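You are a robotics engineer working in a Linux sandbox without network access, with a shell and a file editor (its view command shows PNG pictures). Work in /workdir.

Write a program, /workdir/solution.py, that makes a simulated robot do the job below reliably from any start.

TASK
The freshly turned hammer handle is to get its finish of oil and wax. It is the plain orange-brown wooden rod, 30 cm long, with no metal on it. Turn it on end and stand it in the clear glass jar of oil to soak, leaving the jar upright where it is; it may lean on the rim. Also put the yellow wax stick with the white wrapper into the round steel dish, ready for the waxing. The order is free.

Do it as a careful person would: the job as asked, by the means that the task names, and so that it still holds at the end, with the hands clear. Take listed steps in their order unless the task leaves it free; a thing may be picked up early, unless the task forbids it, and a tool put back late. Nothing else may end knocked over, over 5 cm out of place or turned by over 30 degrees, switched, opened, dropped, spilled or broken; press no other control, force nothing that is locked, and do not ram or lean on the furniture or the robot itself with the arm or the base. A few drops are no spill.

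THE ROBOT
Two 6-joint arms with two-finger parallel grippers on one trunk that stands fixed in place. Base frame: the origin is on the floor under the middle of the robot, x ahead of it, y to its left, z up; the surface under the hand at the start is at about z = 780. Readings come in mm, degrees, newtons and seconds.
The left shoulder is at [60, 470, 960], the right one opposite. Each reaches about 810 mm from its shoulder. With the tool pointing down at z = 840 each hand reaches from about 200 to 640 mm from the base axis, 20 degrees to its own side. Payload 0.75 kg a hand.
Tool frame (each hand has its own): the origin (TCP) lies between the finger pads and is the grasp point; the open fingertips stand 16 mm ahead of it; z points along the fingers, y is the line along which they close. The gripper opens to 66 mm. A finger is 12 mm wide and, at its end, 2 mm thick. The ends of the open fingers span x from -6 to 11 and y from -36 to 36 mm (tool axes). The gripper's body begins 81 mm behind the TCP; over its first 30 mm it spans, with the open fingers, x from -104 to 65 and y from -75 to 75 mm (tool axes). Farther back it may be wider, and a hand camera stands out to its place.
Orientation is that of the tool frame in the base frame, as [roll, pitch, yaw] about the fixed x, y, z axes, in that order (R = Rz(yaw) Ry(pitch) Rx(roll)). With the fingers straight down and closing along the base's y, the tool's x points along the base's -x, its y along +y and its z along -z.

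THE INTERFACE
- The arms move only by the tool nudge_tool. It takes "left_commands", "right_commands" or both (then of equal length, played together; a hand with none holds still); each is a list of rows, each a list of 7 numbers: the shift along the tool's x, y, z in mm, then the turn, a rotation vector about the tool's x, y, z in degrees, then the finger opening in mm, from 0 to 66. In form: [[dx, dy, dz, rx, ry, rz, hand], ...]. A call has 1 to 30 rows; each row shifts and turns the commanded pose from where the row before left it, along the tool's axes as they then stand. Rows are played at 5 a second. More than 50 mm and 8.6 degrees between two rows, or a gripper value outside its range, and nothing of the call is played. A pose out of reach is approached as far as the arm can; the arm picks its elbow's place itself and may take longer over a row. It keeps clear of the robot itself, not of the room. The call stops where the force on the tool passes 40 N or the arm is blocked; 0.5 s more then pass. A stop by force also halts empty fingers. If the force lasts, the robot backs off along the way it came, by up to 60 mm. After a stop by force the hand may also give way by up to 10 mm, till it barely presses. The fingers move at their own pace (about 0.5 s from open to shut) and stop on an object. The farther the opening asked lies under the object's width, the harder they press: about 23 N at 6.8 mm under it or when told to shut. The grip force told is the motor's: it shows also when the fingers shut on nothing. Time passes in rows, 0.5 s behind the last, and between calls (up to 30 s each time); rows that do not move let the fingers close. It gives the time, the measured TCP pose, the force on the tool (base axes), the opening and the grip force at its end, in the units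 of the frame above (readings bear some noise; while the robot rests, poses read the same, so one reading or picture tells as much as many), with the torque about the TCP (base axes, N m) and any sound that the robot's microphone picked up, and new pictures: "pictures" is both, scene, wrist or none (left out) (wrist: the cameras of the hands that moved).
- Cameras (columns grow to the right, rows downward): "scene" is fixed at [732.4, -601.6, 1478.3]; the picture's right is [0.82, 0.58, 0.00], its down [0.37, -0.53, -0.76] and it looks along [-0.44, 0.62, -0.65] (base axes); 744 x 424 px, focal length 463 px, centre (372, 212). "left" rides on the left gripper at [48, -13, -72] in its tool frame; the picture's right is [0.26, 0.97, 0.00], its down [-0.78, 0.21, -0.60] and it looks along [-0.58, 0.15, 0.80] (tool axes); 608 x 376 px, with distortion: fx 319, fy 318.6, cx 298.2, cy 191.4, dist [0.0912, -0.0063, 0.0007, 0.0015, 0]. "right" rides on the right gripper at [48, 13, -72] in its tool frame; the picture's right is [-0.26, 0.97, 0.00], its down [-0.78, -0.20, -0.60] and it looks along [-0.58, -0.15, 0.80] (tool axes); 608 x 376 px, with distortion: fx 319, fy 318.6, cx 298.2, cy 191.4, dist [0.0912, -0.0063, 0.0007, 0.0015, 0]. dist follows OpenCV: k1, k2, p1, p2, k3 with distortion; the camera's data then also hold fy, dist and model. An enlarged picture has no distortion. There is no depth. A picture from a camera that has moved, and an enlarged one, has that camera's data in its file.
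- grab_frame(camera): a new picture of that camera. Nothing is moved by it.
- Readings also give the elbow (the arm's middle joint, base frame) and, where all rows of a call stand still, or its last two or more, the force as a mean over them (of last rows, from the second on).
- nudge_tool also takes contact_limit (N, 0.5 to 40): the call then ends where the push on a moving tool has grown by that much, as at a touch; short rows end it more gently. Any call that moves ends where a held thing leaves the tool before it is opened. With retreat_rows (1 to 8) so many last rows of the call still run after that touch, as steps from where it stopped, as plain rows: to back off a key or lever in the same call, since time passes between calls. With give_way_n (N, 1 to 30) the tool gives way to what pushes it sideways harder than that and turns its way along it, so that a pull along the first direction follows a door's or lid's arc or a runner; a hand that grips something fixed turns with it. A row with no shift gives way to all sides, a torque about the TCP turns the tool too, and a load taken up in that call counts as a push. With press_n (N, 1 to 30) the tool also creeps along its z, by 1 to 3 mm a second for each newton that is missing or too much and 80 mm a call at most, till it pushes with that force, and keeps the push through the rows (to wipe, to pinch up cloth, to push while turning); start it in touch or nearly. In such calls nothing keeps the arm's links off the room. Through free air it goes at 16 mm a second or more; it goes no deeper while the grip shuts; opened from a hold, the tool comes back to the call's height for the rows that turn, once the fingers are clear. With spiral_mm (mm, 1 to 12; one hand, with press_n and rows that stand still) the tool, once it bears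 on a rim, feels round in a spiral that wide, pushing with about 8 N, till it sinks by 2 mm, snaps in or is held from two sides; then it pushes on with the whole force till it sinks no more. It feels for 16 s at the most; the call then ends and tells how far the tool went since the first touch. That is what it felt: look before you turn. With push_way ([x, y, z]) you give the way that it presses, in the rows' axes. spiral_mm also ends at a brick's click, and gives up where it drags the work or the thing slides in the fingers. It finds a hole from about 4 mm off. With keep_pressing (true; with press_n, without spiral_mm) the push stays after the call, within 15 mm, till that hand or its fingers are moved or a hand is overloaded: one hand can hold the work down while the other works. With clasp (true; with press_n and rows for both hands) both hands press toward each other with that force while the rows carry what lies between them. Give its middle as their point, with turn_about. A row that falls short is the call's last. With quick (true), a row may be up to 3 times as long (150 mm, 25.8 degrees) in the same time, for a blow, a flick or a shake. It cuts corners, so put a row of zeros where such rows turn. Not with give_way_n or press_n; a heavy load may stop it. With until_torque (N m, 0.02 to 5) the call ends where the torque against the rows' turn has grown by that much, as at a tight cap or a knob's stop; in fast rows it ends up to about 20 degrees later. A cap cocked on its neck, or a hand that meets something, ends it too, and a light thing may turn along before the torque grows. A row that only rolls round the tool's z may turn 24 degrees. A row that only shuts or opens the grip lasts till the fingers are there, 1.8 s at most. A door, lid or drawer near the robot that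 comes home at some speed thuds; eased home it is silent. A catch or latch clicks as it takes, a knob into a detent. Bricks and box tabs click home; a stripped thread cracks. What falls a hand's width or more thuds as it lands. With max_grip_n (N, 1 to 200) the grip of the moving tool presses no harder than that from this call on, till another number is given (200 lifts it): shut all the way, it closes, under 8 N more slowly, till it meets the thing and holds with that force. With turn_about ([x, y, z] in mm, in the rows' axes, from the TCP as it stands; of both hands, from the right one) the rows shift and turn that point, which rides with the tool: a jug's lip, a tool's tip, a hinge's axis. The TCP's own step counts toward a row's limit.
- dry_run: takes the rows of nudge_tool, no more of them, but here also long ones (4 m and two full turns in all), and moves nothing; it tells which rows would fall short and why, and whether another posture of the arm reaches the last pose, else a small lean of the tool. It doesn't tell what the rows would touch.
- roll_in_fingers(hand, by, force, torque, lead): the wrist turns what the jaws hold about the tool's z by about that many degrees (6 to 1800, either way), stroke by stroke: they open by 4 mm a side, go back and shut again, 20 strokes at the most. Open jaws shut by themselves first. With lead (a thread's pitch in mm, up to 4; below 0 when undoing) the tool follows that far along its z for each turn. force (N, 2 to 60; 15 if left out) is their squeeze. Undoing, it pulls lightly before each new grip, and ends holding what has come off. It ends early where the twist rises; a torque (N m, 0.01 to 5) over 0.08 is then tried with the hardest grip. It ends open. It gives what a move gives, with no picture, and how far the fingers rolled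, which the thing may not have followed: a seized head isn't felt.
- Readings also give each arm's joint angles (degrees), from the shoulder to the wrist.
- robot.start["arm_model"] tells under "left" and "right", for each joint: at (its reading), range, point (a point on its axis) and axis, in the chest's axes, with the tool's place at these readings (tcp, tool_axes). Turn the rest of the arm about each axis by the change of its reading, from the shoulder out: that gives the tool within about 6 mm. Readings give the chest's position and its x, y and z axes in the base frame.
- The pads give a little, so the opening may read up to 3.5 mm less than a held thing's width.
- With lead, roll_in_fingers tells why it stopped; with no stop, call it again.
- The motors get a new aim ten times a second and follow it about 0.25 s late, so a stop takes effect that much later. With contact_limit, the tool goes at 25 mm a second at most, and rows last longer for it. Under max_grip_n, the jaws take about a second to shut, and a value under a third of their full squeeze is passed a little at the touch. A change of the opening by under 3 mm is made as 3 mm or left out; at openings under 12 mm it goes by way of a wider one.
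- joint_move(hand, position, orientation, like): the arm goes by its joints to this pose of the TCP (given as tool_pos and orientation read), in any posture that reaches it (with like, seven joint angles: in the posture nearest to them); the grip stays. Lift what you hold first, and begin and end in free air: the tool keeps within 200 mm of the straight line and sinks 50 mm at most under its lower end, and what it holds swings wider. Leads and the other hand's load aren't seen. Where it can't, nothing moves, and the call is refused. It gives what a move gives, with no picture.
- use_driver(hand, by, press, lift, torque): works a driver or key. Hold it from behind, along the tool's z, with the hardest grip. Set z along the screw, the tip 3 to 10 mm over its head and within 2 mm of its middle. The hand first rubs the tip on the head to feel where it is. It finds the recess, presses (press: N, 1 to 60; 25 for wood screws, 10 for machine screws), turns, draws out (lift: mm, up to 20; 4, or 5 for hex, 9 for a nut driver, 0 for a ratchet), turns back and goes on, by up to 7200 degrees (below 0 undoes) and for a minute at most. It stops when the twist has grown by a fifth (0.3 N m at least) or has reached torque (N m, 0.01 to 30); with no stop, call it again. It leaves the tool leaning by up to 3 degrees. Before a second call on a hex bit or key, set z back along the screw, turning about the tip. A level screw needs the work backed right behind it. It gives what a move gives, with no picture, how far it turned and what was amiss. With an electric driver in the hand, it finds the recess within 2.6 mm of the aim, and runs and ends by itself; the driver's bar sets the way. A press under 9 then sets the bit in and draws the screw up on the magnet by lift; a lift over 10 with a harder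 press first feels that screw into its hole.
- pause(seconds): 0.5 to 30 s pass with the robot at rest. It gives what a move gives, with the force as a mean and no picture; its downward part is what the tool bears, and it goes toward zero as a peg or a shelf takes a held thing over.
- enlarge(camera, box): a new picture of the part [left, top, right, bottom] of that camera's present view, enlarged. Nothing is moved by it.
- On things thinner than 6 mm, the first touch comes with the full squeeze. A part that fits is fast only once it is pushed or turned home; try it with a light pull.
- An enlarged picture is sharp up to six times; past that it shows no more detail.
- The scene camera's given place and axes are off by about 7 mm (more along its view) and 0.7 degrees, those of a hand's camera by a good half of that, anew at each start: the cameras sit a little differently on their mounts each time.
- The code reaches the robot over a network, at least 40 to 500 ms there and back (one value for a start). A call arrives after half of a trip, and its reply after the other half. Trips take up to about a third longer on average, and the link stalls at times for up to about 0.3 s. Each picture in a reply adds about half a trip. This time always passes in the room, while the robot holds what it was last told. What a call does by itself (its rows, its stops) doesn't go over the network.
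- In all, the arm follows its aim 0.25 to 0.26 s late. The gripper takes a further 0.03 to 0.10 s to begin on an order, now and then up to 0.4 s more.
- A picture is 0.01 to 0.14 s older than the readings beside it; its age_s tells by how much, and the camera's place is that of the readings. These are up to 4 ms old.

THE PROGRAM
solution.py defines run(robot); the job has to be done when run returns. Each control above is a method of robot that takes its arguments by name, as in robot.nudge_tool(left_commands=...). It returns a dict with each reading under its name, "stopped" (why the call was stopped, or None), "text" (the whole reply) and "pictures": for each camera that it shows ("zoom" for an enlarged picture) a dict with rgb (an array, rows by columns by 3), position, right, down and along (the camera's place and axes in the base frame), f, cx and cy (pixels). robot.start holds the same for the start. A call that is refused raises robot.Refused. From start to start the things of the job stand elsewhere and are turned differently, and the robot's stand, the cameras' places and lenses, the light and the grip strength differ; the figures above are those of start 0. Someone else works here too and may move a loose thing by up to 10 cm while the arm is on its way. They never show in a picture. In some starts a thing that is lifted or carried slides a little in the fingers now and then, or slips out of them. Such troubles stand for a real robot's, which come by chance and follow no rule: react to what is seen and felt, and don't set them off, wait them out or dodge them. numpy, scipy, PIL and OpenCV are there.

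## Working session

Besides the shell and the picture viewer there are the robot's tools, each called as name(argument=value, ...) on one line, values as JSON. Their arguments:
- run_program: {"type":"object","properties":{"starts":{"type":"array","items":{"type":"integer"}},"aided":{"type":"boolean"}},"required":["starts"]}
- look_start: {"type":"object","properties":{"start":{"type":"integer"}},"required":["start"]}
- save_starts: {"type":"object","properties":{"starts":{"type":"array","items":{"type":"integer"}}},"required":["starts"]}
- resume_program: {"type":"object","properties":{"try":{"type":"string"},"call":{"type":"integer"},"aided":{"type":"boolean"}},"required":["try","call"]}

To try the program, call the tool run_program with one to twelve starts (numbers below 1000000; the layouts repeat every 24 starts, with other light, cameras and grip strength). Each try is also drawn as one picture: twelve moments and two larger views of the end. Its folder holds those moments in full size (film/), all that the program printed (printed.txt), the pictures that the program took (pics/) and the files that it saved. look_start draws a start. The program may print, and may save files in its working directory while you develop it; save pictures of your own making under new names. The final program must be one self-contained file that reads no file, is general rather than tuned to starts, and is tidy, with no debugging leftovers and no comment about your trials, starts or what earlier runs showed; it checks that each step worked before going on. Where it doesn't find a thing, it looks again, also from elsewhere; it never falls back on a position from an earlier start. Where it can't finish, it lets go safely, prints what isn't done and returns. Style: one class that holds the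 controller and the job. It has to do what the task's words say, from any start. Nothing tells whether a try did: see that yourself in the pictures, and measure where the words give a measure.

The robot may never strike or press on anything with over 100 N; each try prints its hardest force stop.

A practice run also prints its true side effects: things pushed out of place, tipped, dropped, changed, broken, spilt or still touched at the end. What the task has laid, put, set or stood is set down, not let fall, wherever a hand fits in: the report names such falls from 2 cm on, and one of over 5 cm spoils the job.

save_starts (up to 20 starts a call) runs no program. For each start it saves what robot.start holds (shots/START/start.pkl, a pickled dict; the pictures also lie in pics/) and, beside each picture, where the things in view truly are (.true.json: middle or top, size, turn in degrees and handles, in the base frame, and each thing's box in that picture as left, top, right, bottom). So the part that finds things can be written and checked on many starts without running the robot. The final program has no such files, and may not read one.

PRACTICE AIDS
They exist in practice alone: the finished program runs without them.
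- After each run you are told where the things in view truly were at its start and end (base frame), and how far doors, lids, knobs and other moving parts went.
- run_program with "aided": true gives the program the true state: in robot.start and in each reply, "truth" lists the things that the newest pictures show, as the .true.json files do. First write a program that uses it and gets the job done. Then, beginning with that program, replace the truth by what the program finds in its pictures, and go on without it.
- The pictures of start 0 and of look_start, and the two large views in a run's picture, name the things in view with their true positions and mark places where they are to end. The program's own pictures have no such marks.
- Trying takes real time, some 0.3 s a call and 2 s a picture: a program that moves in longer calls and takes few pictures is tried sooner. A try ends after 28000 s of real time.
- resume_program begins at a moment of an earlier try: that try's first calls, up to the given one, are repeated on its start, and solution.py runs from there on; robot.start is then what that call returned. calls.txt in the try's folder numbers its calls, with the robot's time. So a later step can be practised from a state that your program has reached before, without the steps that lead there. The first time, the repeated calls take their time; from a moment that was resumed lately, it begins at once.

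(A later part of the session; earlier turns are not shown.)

```bash
cd /workdir/dev && wc -l core.py wrap.py fault.py && cat build.sh && sed -n 1,420p core.py
```

```text
 1372 core.py
  104 wrap.py
   61 fault.py
 1537 total
#!/bin/bash
cd /workdir/dev
if [ "$1" = final ]; then cp core.py ../solution.py; elif [ "$1" = fault ]; then cat core.py wrap.py fault.py > ../solution.py; else cat core.py wrap.py > ../solution.py; fi
python3 -c "import ast;ast.parse(open('/workdir/solution.py').read())"
"""Put the wax stick into the steel dish and stand the hammer handle in the jar of oil.

Things are found by fitting the outlines of their shapes to the pictures. Their places are kept
in the frame of the scene camera, and every look through a hand's camera tells anew where that
hand truly is in this frame. Lengths are in mm, angles in degrees unless named otherwise; a pose
is a 4 x 4 matrix.
"""
from types import SimpleNamespace

import cv2
import numpy as np
from numpy.linalg import inv, norm
from scipy.linalg import block_diag
from scipy.spatial.transform import Rotation


# ------------------------------------------------------------------------------------ geometry

UP = np.array([0.0, 0.0, 1.0])


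def unit(vector):
    return vector / norm(vector, axis=-1, keepdims=True)


def ramp(value, zero, one):
    return np.clip((value - zero) / (one - zero), 0, 1)


def grid(*ranges):
    """Every combination of the given values, as one flat array for each range."""
    return [values.ravel().astype(float) for values in np.meshgrid(*ranges, indexing='ij')]


def turn(axes, *angles):
    """Rotation matrices for turns about the moving axes, one after the other."""
    result = np.eye(3)
    for axis, angle in zip(axes, map(np.radians, angles)):
        k, i, j = np.roll([0, 1, 2], -'XYZ'.index(axis))
        step = np.zeros(np.shape(angle) + (3, 3))
        step[..., k, k] = 1
        step[..., i, i] = step[..., j, j] = np.cos(angle)
        step[..., j, i], step[..., i, j] = np.sin(angle), -np.sin(angle)
        result = result @ step
    return result


def pose(position=(0, 0, 0), rotation=np.eye(3)):
    position = np.asarray(position, float)
    result = np.zeros(np.broadcast_shapes(position.shape[:-1], rotation.shape[:-2]) + (4, 4))
    result[..., :3, :3], result[..., :3, 3], result[..., 3, 3] = rotation, position, 1
    return result


def place(frame, points):
    """Points given in a frame, as seen from outside it."""
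    return points @ np.swapaxes(frame[..., :3, :3], -1, -2) + frame[..., None, :3, 3]


def moved(frame, shift=(0, 0, 0), spin=(0, 0, 0)):
    """A pose shifted, and turned about its own origin by a rotation vector in radians."""
    return pose(frame[:3, 3] + shift, Rotation.from_rotvec(spin).as_matrix() @ frame[:3, :3])


def offset(frame, goal):
    """The shift and the spin that move a pose onto another."""
    spin = Rotation.from_matrix(goal[:3, :3] @ frame[:3, :3].T).as_rotvec()
    return goal[:3, 3] - frame[:3, 3], spin


def disc(axis, radius, step):
    """A grid of shifts across an axis."""
    across = unit(np.cross(axis, [1, 0, 0] if abs(axis[0]) < 0.9 else [0, 1, 0]))
    a, b = grid(*[np.arange(-(radius // step), radius // step + 1) * step] * 2)
    return (np.outer(a, across) + np.outer(b, np.cross(axis, across)))[np.hypot(a, b) <= radius]


def rings(*profile):
    """Points on a body that is round about z, from (height, radius) pairs."""
    angle = np.linspace(0, 2 * np.pi, 48, endpoint=False)
    return np.vstack([np.c_[radius * np.cos(angle), radius * np.sin(angle), np.full(48, height)]
                      for height, radius in profile])


def bar(start, end, width, height):
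    """Points on a bar along x with rounded edges."""
    corners = np.transpose(grid((start + 2, end - 2), (2 - width / 2, width / 2 - 2),
                                (2 - height / 2, height / 2 - 2)))
    ball = 2 * unit(np.delete(np.transpose(grid(*[(-1, 0, 1)] * 3)), 13, 0))
    return (corners[:, None] + ball).reshape(-1, 3)


# ---------------------------------------------------------------------------------- the things

TABLE = 780.0
ORANGE, YELLOW, WHITE, GREY, DARKER, BLACK, OIL = range(7)

# A shape is a list of convex parts, each with the feature by which it stands out.
HANDLE_PROFILE = [[(-150, 9), (-146, 14.5), (-120, 17), (-80, 15.6), (-50, 14.2)],
                  [(-50, 14.2), (0, 11.8)], [(0, 11.8), (35, 11.9)], [(35, 11.9), (60, 12.8)],
                  [(60, 12.8), (80, 15.6), (90, 15.8)], [(90, 11.9), (148, 11.9), (150, 10)]]
SHAPES = {
    'handle': [(ORANGE, rings(*part)[:, [2, 0, 1]]) for part in HANDLE_PROFILE],
    'wax': [(WHITE, bar(-50.3, -1.5, 25.2, 22)), (YELLOW, bar(-1.5, 50, 25.2, 21.4))],
    'jar': [(OIL, rings((10, 34), (52, 34))), (DARKER, rings((2, 37), (95, 37), (110, 34.5)))],
    'dish': [(GREY, rings((44.5, 54.6), (45, 54.6))), (DARKER, rings((0, 45.5), (45, 54.6)))],
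}
# The share of a shape's outline that has to be borne out by edges in the picture.
PROOF = {'handle': 0.7, 'wax': 0.6, 'jar': 0.5, 'dish': 0.42}
# Vessels have their origin on the table; sticks have it in their middle, with x along them.
VESSELS = {
    'jar': SimpleNamespace(height=110, floor=4, base=36, rim=34),
    'dish': SimpleNamespace(height=45, floor=5, base=44.5, rim=53.5),
}
STICKS = {
    'wax': SimpleNamespace(vessel='dish', half=50, radius=15, rest=11, balance=0,
                           grips=(-20, -10, 0, 10, 20), opening=44),
    'handle': SimpleNamespace(vessel='jar', half=150, radius=16, rest=16.3, balance=-16,
                              grips=(-45, -30, -15, 0, 15, 30), opening=58),
}

# How far a pose may be from its guess: three shifts and three turns, in its own axes.
ON_TABLE = np.array([20, 20, 1, 0.7, 0.7, 10])
IN_PICTURE = np.array([15, 15, 15, 8, 8, 8])
IN_HAND = {'wax': np.array([15, 12, 12, 8, 12, 6]), 'handle': np.array([25, 15, 15, 0.3, 10, 6])}
HAND_PLAY = np.array([10, 10, 10, 3, 3, 3])

# ----------------------------------------------------------------------------------- the robot

SIDE = {'left': 1.0, 'right': -1.0}
OTHER = {'left': 'right', 'right': 'left'}
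SHOULDER = np.array([60.0, 470.0, 0.0])
UPPER_ARM, FOREARM, HAND, ELBOW_BEND = 305.9, 300.0, 199.8, 11.31
SAG = 2.2       # by about this much the shoulder stays under its command
JOINT_RANGE = np.array([[-175, -104, 2, -175, -105, -175], [175, 70, 178, 175, 126, 175]])
STAND_FRONT, STAND_TOP = 176.0, 833.0
SIGHT = unit(np.array([-0.37, 0, 0.93]))       # the free line of sight between the fingers
WIDE, EMPTY = 66.0, 15.0        # finger openings: the widest, and too narrow to hold a stick

# The gripper as balls (x, y, z, radius) in the tool frame; a finger's y counts from its pad.
FINGER_BALLS = np.array([[2.5, 1, 11, 5], [3, 3, -3, 8], [5, 5, -20, 13], [7, 11, -40, 18],
                         [8, 14, -62, 22]])
BODY_BALLS = np.array([[x, y, -92, 21] for x in (-2, 22) for y in (-57, -28, 0, 28, 57)]
                      + [[55, -13, -82, 16], [55, 13, -82, 16], [-82, 0, -108, 33],
                         [-42, 0, -108, 27], [0, 0, -125, 38], [0, 0, -165, 38]])
LINK_BALLS = np.linspace(0, 1, 6)[:, None]

# A plan is taken if it costs less than EASY, and is carried on while it costs less than HARD.
EASY, HARD = 12.0, 45.0
TRIES = 8       # for each stick


class FinishingJob:
    """The controller and the job. A step that fails raises RuntimeError and is tried anew."""

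    def __init__(self, robot):
        self.robot = robot
        self.dice = np.random.default_rng(0)
        self.things = {}        # pose by name
        self.doubt = {}         # how far a thing may be from that pose
        self.done = set()       # sticks that were seen in their vessels
        self.load = None        # what is held, by which hand, and its pose in that hand
        self.tries = dict.fromkeys(STICKS, 0)
        self.overview = None    # a whole picture of the scene with the hands out of the way
        self.arms = {hand: SimpleNamespace(shift=np.zeros(3), twist=np.eye(3), opening=WIDE,
                                           way_out=None, located=False) for hand in SIDE}
        self.note(robot.start)
        pictures = robot.start['pictures']
        self.size = {camera: pictures[camera]['rgb'].shape[1::-1] for camera in pictures}
        self.wood = {camera: self.wood_hue(pictures[camera]['rgb']) for camera in pictures}
        self.lens = {camera: self.optics(pictures[camera]) for camera in pictures}
        for hand, arm in self.arms.items():
            arm.shoulder = robot.start['chest position'] + SHOULDER * [1, SIDE[hand], 1]
            arm.mount = inv(arm.reading) @ self.lens[hand].pose

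    # --------------------------------------------------------------------------------- the job

    def run(self):
        for hand in SIDE:
            self.calibrate(hand)
        for _ in range(4 * TRIES):
            if self.attempt(self.advance):
                break
        else:
            self.attempt(self.give_up)
        for name, stick in STICKS.items():
            print(f'Done: the {name} is in the {stick.vessel}.' if name in self.done else
                  f'Not done: the {name} is not seen in the {stick.vessel}.')

    def advance(self):
        """Take the job one move further, from whatever state it is in; true when nothing is left."""
        if not self.load:
            self.survey()
            left = [name for name in STICKS if name not in self.done and self.tries[name] < TRIES]
            if not left:
                return True
            self.tries[left[0]] += 1
            for name in (STICKS[left[0]].vessel, left[0]):
                if name not in self.things:
                    self.tries[left[0]] += 2
                    raise RuntimeError(f'the {name} is nowhere to be seen')
            self.pick(left[0])
        elif self.load.tries > 3:
            self.put_aside()
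        if self.load:
            self.put()
        return False

    def attempt(self, step, *arguments):
        try:
            return step(*arguments)
        except (RuntimeError, self.robot.Refused) as setback:
            print(f'Setback: {setback}')
        try:
            self.back_out()
        except (RuntimeError, self.robot.Refused) as setback:
            print(f'Setback while backing out: {setback}')
        return False

    def pick(self, name):
        hand, grasp, flip = self.choose_grasp(name)
        arm, stages = self.arms[hand], self.approach(grasp)
        self.park(OTHER[hand])
        self.set_fingers(hand, STICKS[name].opening)
        self.arrive(hand, self.things[name] @ stages[0], flip, lift=5)
        if self.refresh():
            raise RuntimeError('something was moved')
        arm.way_out = self.things[name] @ stages[0]
        for stage, tolerance in ((stages[0], 5), (stages[1], 2.5)):
            self.glide(hand, self.things[name] @ stage, tolerance)
            if not self.look({name: 16 + self.doubt[name]}, [hand], landmarks=True):
                raise RuntimeError(f'the {name} is not where it was')
        if self.strain(hand, self.things[name] @ stages[1:], name)[0][flip] > HARD:
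            raise RuntimeError(f'this way to the {name} is too tight')
        self.glide(hand, self.things[name] @ grasp, 2.5, gentle=True, level=True)
        self.set_fingers(hand, 0)
        if not EMPTY < arm.gap < 36:
            raise RuntimeError(f'the fingers missed the {name}')
        held = self.centred(inv(self.tool(hand)) @ self.things[name])
        self.load = SimpleNamespace(name=name, hand=hand, held=held, tries=0)
        self.clear_footprint(name)
        arm.way_out = self.things[name] @ stages[-1]
        self.back_out()

    @staticmethod
    def centred(held):
        """The nearest pose of a stick that lies flat between the fingers."""
        along, across = unit(held[:3, 0] * [1, 0, 1]), np.array([0, np.sign(held[1, 1]), 0])
        return pose(held[:3, 3] * [1, 0, 1], np.c_[along, across, np.cross(along, across)])

    def put(self):
        """Set the load down in its vessel or, if that is out of reach, where the other hand can."""
        name, hand = self.load.name, self.load.hand
        self.load.tries += 1
        self.refresh()
        if STICKS[name].vessel not in self.things:
            self.find(STICKS[name].vessel)
        berths = self.berths(name)
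        cost = self.carry_cost(hand, self.load.held, self.arms[hand].joints, name, berths)
        if cost.min() > EASY:
            relay, *spot = self.choose_spot(onward=True)
            if relay < min(cost.min(), HARD):
                return self.lay_down(*spot)
        if cost.min() > HARD:
            raise RuntimeError(f'the {hand} hand cannot bring the {name} any further')
        flip, index = np.unravel_index(cost.argmin(), cost.shape)
        self.insert(self.descent(self.load.held, berths)[index], flip)

    def insert(self, stages, flip):
        """Bring the load over its vessel, line it up by sight and lower it in."""
        name, hand = self.load.name, self.load.hand
        vessel, watcher = STICKS[name].vessel, OTHER[hand]
        cameras, planned = ['scene', watcher], self.things[vessel]

        def check_vessel():
            if norm(offset(planned, self.things[vessel])[0]) > 25:
                raise RuntimeError(f'the {vessel} was moved')

        self.watch(watcher, vessel, stages, flip)
        if not self.look({vessel: 18}, cameras):
            self.find(vessel)
            check_vessel()
            self.watch(watcher, vessel, stages, flip)
        self.arrive(hand, stages[0], flip, lift=0.7)
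        for stage, slack, rise in ((0, 60, 30), (1, 24, 70)):
            for _ in range(4):
                self.arms[hand].way_out = moved(self.tool(hand), UP * rise)
                if not self.look({name: slack, vessel: 18}, cameras + [hand] * (name == 'wax')):
                    self.seek_load_and_vessel()
                    raise RuntimeError(f'the {name} or the {vessel} was not where expected')
                check_vessel()
                stages, foot = self.nearest_berth()
                ends = np.array([foot, foot / 3])
                miss = place(stages[stage] @ self.load.held, ends) - place(self.things[name], ends)
                if norm(miss[:, :2], axis=1).max() < 5:
                    break
                self.glide(hand, stages[stage], 2, foot, gentle=stage > 0)
            else:
                raise RuntimeError(f'the {name} would not line up with the {vessel}')
            if stage == 0:
                self.glide(hand, stages[1], 3, foot, gentle=True)
        self.set_down(stages[2], foot)
        self.done.add(name)

    def lay_down(self, spot, foot, flip):
        name, hand = self.load.name, self.load.hand
        stages = self.descent(self.load.held, SimpleNamespace(poses=spot, heights=(55, 25), retreat=0))
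        self.park(OTHER[hand])
        self.arrive(hand, stages[0], flip)
        self.arms[hand].way_out = stages[0]
        self.set_down(stages[2], foot)
        self.things.pop(name)

    def set_down(self, goal, foot):
        """Lower the load until it is felt to rest, let go and draw the hand away."""
        name, hand = self.load.name, self.load.hand

        def height():
            return (place(self.things[name], foot) - place(goal @ self.load.held, foot))[0, 2]

        while height() > 55:
            self.glide(hand, moved(goal, UP * (height() - 28)), 3, foot, gentle=True)
        self.sink(hand, height())
        if height() > 15:
            raise RuntimeError(f'the {name} caught on something on its way down')
        self.let_go()

    def let_go(self):
        """Open the fingers and take them off the load: upward, or backward from one that stands."""
        name, hand = self.load.name, self.load.hand
        standing = abs(self.things[name][2, 0]) > 0.9
        self.load = None
        self.set_fingers(hand, STICKS[name].opening)
        tool = self.tool(hand)
        self.arms[hand].way_out = tool @ pose([0, 0, -90]) if standing else moved(tool, UP * 70)
        if standing:
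            self.push(hand, UP * 12)        # takes up the arm's slack, so that it does not sink
        self.back_out()

    def back_out(self):
        """Take the hands back the way they came in between things."""
        for hand, arm in self.arms.items():
            if arm.opening < EMPTY and not (self.load and self.load.hand == hand):
                self.set_fingers(hand, STICKS['wax'].opening)
            if arm.way_out is not None:
                self.withdraw(hand, arm.way_out)
                arm.way_out = None

    def put_aside(self):
        """Get rid of the load safely: on a bare spot if there is a way to one, else straight down."""
        if self.load.tries < 6:
            self.load.tries += 1
            cost, *spot = self.choose_spot(onward=False)
            if cost < HARD:
                return self.lay_down(*spot)
        name, hand = self.load.name, self.load.hand
        self.sink(hand, self.over_table(*self.load_balls(self.tool(hand))).min())
        self.let_go()
        del self.things[name]

    def give_up(self):
        if self.load:
            self.put_aside()
        self.survey()

    # -------------------------------------------------------------------------------- planning

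    def choose_grasp(self, name):
        """The hand, grasp and wrist posture for the stick: straight to its vessel if possible."""
        plans = [self.plan(hand, name, self.things[name], self.berths(name)) for hand in SIDE]
        if min(plan[0] for plan in plans) > EASY:
            for hand in SIDE:
                cost, *grasp = self.plan(hand, name, self.things[name])
                plans.append((cost + EASY, *grasp))
        cost, *grasp = min(plans, key=lambda plan: plan[0])
        if cost > HARD:
            raise RuntimeError(f'no hand can get at the {name}')
        return grasp

    def choose_spot(self, onward):
        """Cost, pose, foot and wrist posture for laying the load on a bare part of the table.

        With onward, the cost of taking it from there to its vessel counts too.
        """
        name, hand = self.load.name, self.load.hand
        spots = self.bare_spots(name)
        cost = self.carry_cost(hand, self.load.held, self.arms[hand].joints, name, spots)
        flips, cost = cost.argmin(0), cost.min(0)
        if onward:
            berths, vessel = self.berths(name), self.things[STICKS[name].vessel][:3, 3]
            taker = min(SIDE, key=lambda side: norm(self.arms[side].shoulder - vessel))
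            way = norm(spots.poses[:, :3, 3] - self.arms[taker].shoulder, axis=1)
            total = np.full(len(cost), np.inf)
            for count, index in enumerate(np.argsort(cost + way / 25)[:48]):
                total[index] = cost[index] + self.plan(taker, name, spots.poses[index], berths)[0]
                if count > 10 and total.min() < EASY:
                    break
            cost = total
        index = cost.argmin()
        return cost[index], spots.poses[index], spots.feet[index], flips[index]

    def plan(self, hand, name, lying, goals=None):
        """Cost, hand, grasp and wrist posture of the best way to take a stick to one of the goals."""
        grasps, liking = self.grasps(name)
        stages = lying @ self.approach(grasps)
        cost, joints = self.strain(hand, stages, name, lying, alone=True)
        # After a failure, chance has a say, so that the same mistake is not made again.
        cost = cost + liking + self.dice.random(cost.shape) * min(3 * max(self.tries[name] - 2, 0), 9)
        if goals:
            best = np.unravel_index(np.argsort(cost, None)[:60], cost.shape)
            onward = self.carry_cost(hand, inv(grasps[best[1]])[:, None],
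                                     joints[best][:, None, -1], name, goals)
            total = cost[best] + onward.min((0, 2))
            cost = np.full_like(cost, np.inf)
            cost[best] = total
        flip, index = np.unravel_index(cost.argmin(), cost.shape)
        return cost.min(), hand, grasps[index], flip

    @staticmethod
    def grasps(name):
```

```bash
cd /workdir; ls runs | tail -20; cat runs/023_start226/log.txt | tail -60
```

```text
022_start214
022_start215
022_start216
022_start217
022_start218
022_start219
022_start220
022_start221
023_start213
023_start220
023_start222
023_start223
023_start225
023_start226
023_start227
023_start228
023_start229
023_start230
023_start231
023_start232
   #105 push l [  5.3  -9.  -34.2] [ 0. -0.  0.] got [  5.3  -7.5 -34.5] [ 0.3  0.4 -0. ] F [-17.8  14.7   3.5] gap 57.7 z 805.8
   #106 fingers l 0 -> 26.9 33.3
   #107 push l [-11.5   4.2  54. ] [ 0.9 -0.2  0.6] got [-13.8   4.6  26.9] [2.3 1.5 0.3] F [ 21.7 -16.9  -6.6] gap 26.9 z 832.8
   #108 push l [ 2.3 -0.4 27.1] [-1.4 -1.8  0.3] got [ 2.6 -0.5 25.3] [-1.  -1.6  0.4] F [ 28.8 -24.   -3.1] gap 26.9 z 858.1
PUT
[29] #110 refresh() -> False: 
   #110 fingers r 66.0 -> 65.9 0.0
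   #111 swing r [ 64.8  17.7  77.  -10.3  49.7  18.1] -> [-0.1 -1.8  0.6  0.2  0.6 -0.1] at [ 316.6   -6.6 1050.3] gap 65.9 t 130.3
[30] #113 look({'jar': 18}, ['scene', 'right'], False) -> False: s:j 0.03/0.08 r:j 0.51/0.80
      bias l [  8.6 -16.7  -1.4] [-2.3 -0.9 -1.2] r [ -5.8 -28.8  -5.4] [ 2.2 -0.2  2.1]
      held [-44.2   0.    8.9] axis [-100.     0.    -1.8] rel [ 76.  -57.5  71. ] dir [40.6 91.4  2.2] TRUE [ 75. -59.  70.] 90 157.0
   #120 swing r [ 29.3 -24.  105.1   2.2  99.    2.6] -> [ 0.5 -1.  -0.2 -0.4 -0.3  0.4] at [ 248.9 -380.1 1104.4] gap 65.9 t 135.4
   #126 fingers r 66.0 -> 65.9 0.0
   #127 swing r [ 43.6   1.9  96.5   6.7  68.2 -20.5] -> [-0.2 -2.1  0.8 -0.   0.3 -0. ] at [ 334.4 -204.3 1025.5] gap 65.9 t 139.2
[31] #128 find('jar', None) -> None: s:j 0.15/0.10 s:j 0.26/0.50 s:j 0.13/1.00 s:j 0.19/0.59 s:j 0.12/0.59 s:j 0.21/0.21 s:j 0.27/0.50 s:j 0.12/1.00 s:j 0.17/0.75 s:j 0.10/0.55 r:j 0.74/0.88
      at [502.4 154.4 780. ] [100.   0.   0.] False
   #128 fingers r 66.0 -> 65.9 0.1
   #129 swing r [ 54.3  14.3  81.9   7.6  47.6 -11.8] -> [-0.2 -1.8  0.5 -0.1  1.  -0.2] at [ 355.6  -49.  1049.5] gap 65.9 t 141.6
   #130 stopped: stopped (left hand): the force on the tool passed its limit at 40 N (the readings are from
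SETBACK RuntimeError('the left arm was stopped: stopped (left hand): the force on the tool passed its limit at 40 N (the readings are from after the stop); the commanded pose is now the measured one')
PUT
[32] #131 refresh() -> False: 
   #131 fingers r 66.0 -> 65.9 0.1
[33] #133 look({'jar': 18}, ['scene', 'right'], False) -> True: s:j 0.15/0.08 r:j 0.70/1.00
      bias l [  8.6 -16.7  -1.4] [-2.3 -0.9 -1.2] r [ -6.1 -29.4 -11. ] [ 3.4 -2.   1.5]
      held [-44.2   0.    8.9] axis [-100.     0.    -1.8] rel [ 92.5 -48.2 111.3] dir [40.8 91.2  5.2] TRUE [ 94. -55. 109.] 91 160.0
   #134 swing l [19.3 17.9 67.9 55.9 82.8 77.8] -> [ 0.1  0.4  0.6 -0.8 -0.4 -0.3] at [ 470.3  139.5 1130. ] gap 27.3 t 147.9
   #135 swing l [11.2 29.3 76.7 91.4 92.  72.3] -> [ 0.1 -1.6 -0.4 -1.1 -0.1  0. ] at [ 497.2  164.  1127. ] gap 27.3 t 149.5
[34] #137 look({'handle': 60, 'jar': 18}, ['scene', 'right'], False) -> True: s:h 1.00/0.80 s:j 0.84/0.95 r:h 0.89/0.52 r:j 0.71/1.00
      bias l [  9.7 -17.   -1.3] [-2.3 -0.9 -2.8] r [ -7.1 -24.3 -13.7] [ 3.2 -2.2  0.7]
      held [-42.    0.   12.2] axis [-100.     0.     2.5] rel [ -4.6 -10.1 305.4] dir [   1.1   -2.4 -100. ] TRUE [ -6. -10. 308.] 2 74.0
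      berth [   0.    0. -100.] cost [0.  3.2]
   #138 push l [  5.    9.2 -20.1] [1.3 0.6 0.3] got [  5.6  10.  -16.2] [0.6 1.1 0.7] F [ 2.6 -1.9  4.3] gap 27.3 z 1110.9
[35] #140 look({'handle': 60, 'jar': 18}, ['scene', 'right'], False) -> True: s:h 1.00/0.80 s:j 0.86/0.95 r:h 0.91/0.50 r:j 0.71/0.97
      bias l [  9.3 -16.8  -1.3] [-2.3 -0.9 -2.4] r [-10.1 -27.9 -16.9] [ 3.2 -2.9  0.5]
      held [-42.2   0.   12.2] axis [-100.    -0.     2.3] rel [  0.4  -0.  289.3] dir [  -0.2   -1.2 -100. ] TRUE [ -1.   0. 292.] 1 75.0
      berth [   0.    0. -100.] cost [0.  3.3]
   #141 push l [ -0.1   1.7 -44.3] [ 0. -0. -0.] got [  0.    1.9 -46.1] [ 0.   0.1 -0.1] F [ 2.7 -2.4  4.5] gap 27.3 z 1064.8
[36] #143 look({'handle': 24, 'jar': 18}, ['scene', 'right'], False) -> True: s:h 1.00/0.79 s:j 0.84/0.90 r:h 0.87/0.64 r:j 0.69/0.94
      bias l [  8.3 -16.6  -1.3] [-2.3 -0.9 -2.2] r [-10.6 -31.1 -17.9] [ 3.2 -3.2 -0.1]
      held [-42.    0.   11.7] axis [-100.    -0.     3.1] rel [ -0.3   2.6 244. ] dir [  -0.1   -2.  -100. ] TRUE [ -1.   1. 247.] 1 75.0
      berth [   0.    0. -100.] cost [0.  2.9]
SET DOWN
   #144 push l [  0.5   0.4 -28. ] [ 0. -0. -0.] got [  0.1   0.3 -28.8] [-0.1 -0.1 -0.1] F [ 3.2 -1.6  3.6] gap 27.3 z 1036.0
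   #145 push l [  0.1   0.4 -28. ] [ 0. -0. -0.] got [  0.5  -0.3 -27.2] [-0.   0.   0.1] F [ 3.3 -1.   3.9] gap 27.3 z 1008.8
   #146 push l [ -0.  -0. -20.] [0. 0. 0.] got [ -0.9   0.3 -20.6] [ 0.   0.1 -0.1] F [ 2.1 -1.6  3.2] gap 27.3 z 988.2
   #147 push l [-0. -0. -7.] [0. 0. 0.] got [-1.2  0.3 -8.3] [-0.   0.  -0.1] F [-2.6 -0.6  4.5] gap 27.3 z 979.9
   #148 push l [-0. -0. -7.] [0. 0. 0.] got [ 0.4  0.1 -7.3] [ 0.   0.3 -0. ] F [-5.5  0.6  3.6] gap 27.3 z 972.6
   #149 push l [-0. -0. -7.] [0. 0. 0.] got [ 0.3 -0.1 -2.7] [-0.2 -0.   0.2] F [-7.6  1.6  7.2] gap 27.3 z 969.9
   #150 push l [-0. -0. -7.] [0. 0. 0.] got [ 1.  -0.2 -0.4] [-0.6 -0.1  0.2] F [-7.   1.5 11.6] gap 27.3 z 969.5
   #151 push l [ 0.   0.  14.9] [0. 0. 0.] got [0.  0.  0.3] [ 0.1  0.1 -0. ] F [-2.1  0.7  0.5] gap 27.3 z 969.8
   #152 fingers l 58 -> 58.1 0.0
   #153 push l [ 0.  0. 12.] [0. 0. 0.] got [0.  0.1 0.2] [ 0.3  1.3 -0.1] F [11.8 -2.4 -7.8] gap 58.1 z 967.7
   #154 push l [22.8 87.   0.5] [-0.3 -1.3  0.1] got [21.3 84.1 19.1] [-0.8 -3.1  0.2] F [-17.9  -1.9   3.5] gap 58.1 z 986.8
   #155 swing l [  2.7  11.3  92.2  48.8 100.8  31.2] -> [-0.2  0.1 -0.2  0.2  0.1  0.4] at [ 404.3  290.2 1055. ] gap 58.1 t 180.3
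   #156 swing l [ 19.8 -29.6 109.9   2.2 100.8  -7. ] -> [-0.3 -0.9 -0.2  0.4  0.2  0.1] at [ 247.3  380.5 1104.3] gap 58.1 t 182.1
   #157 swing r [ 28.3 -20.8 100.2   3.4 103.6   4.1] -> [ 0.3 -0.7 -0.3  0.1 -0.2 -0.2] at [ 248.2 -379.2 1104.3] gap 65.9 t 184.0
[37] #159 in_vessel('scene', 'wax', 0) -> True: s:w 0.69/1.00 s:w 0.65/1.00 s:w 0.59/1.00
[38] #161 in_vessel('scene', 'handle', 0) -> True: s:h 0.82/1.00 s:h 0.64/1.00
END 184.0 calls 162 real 225 cpu 37
```

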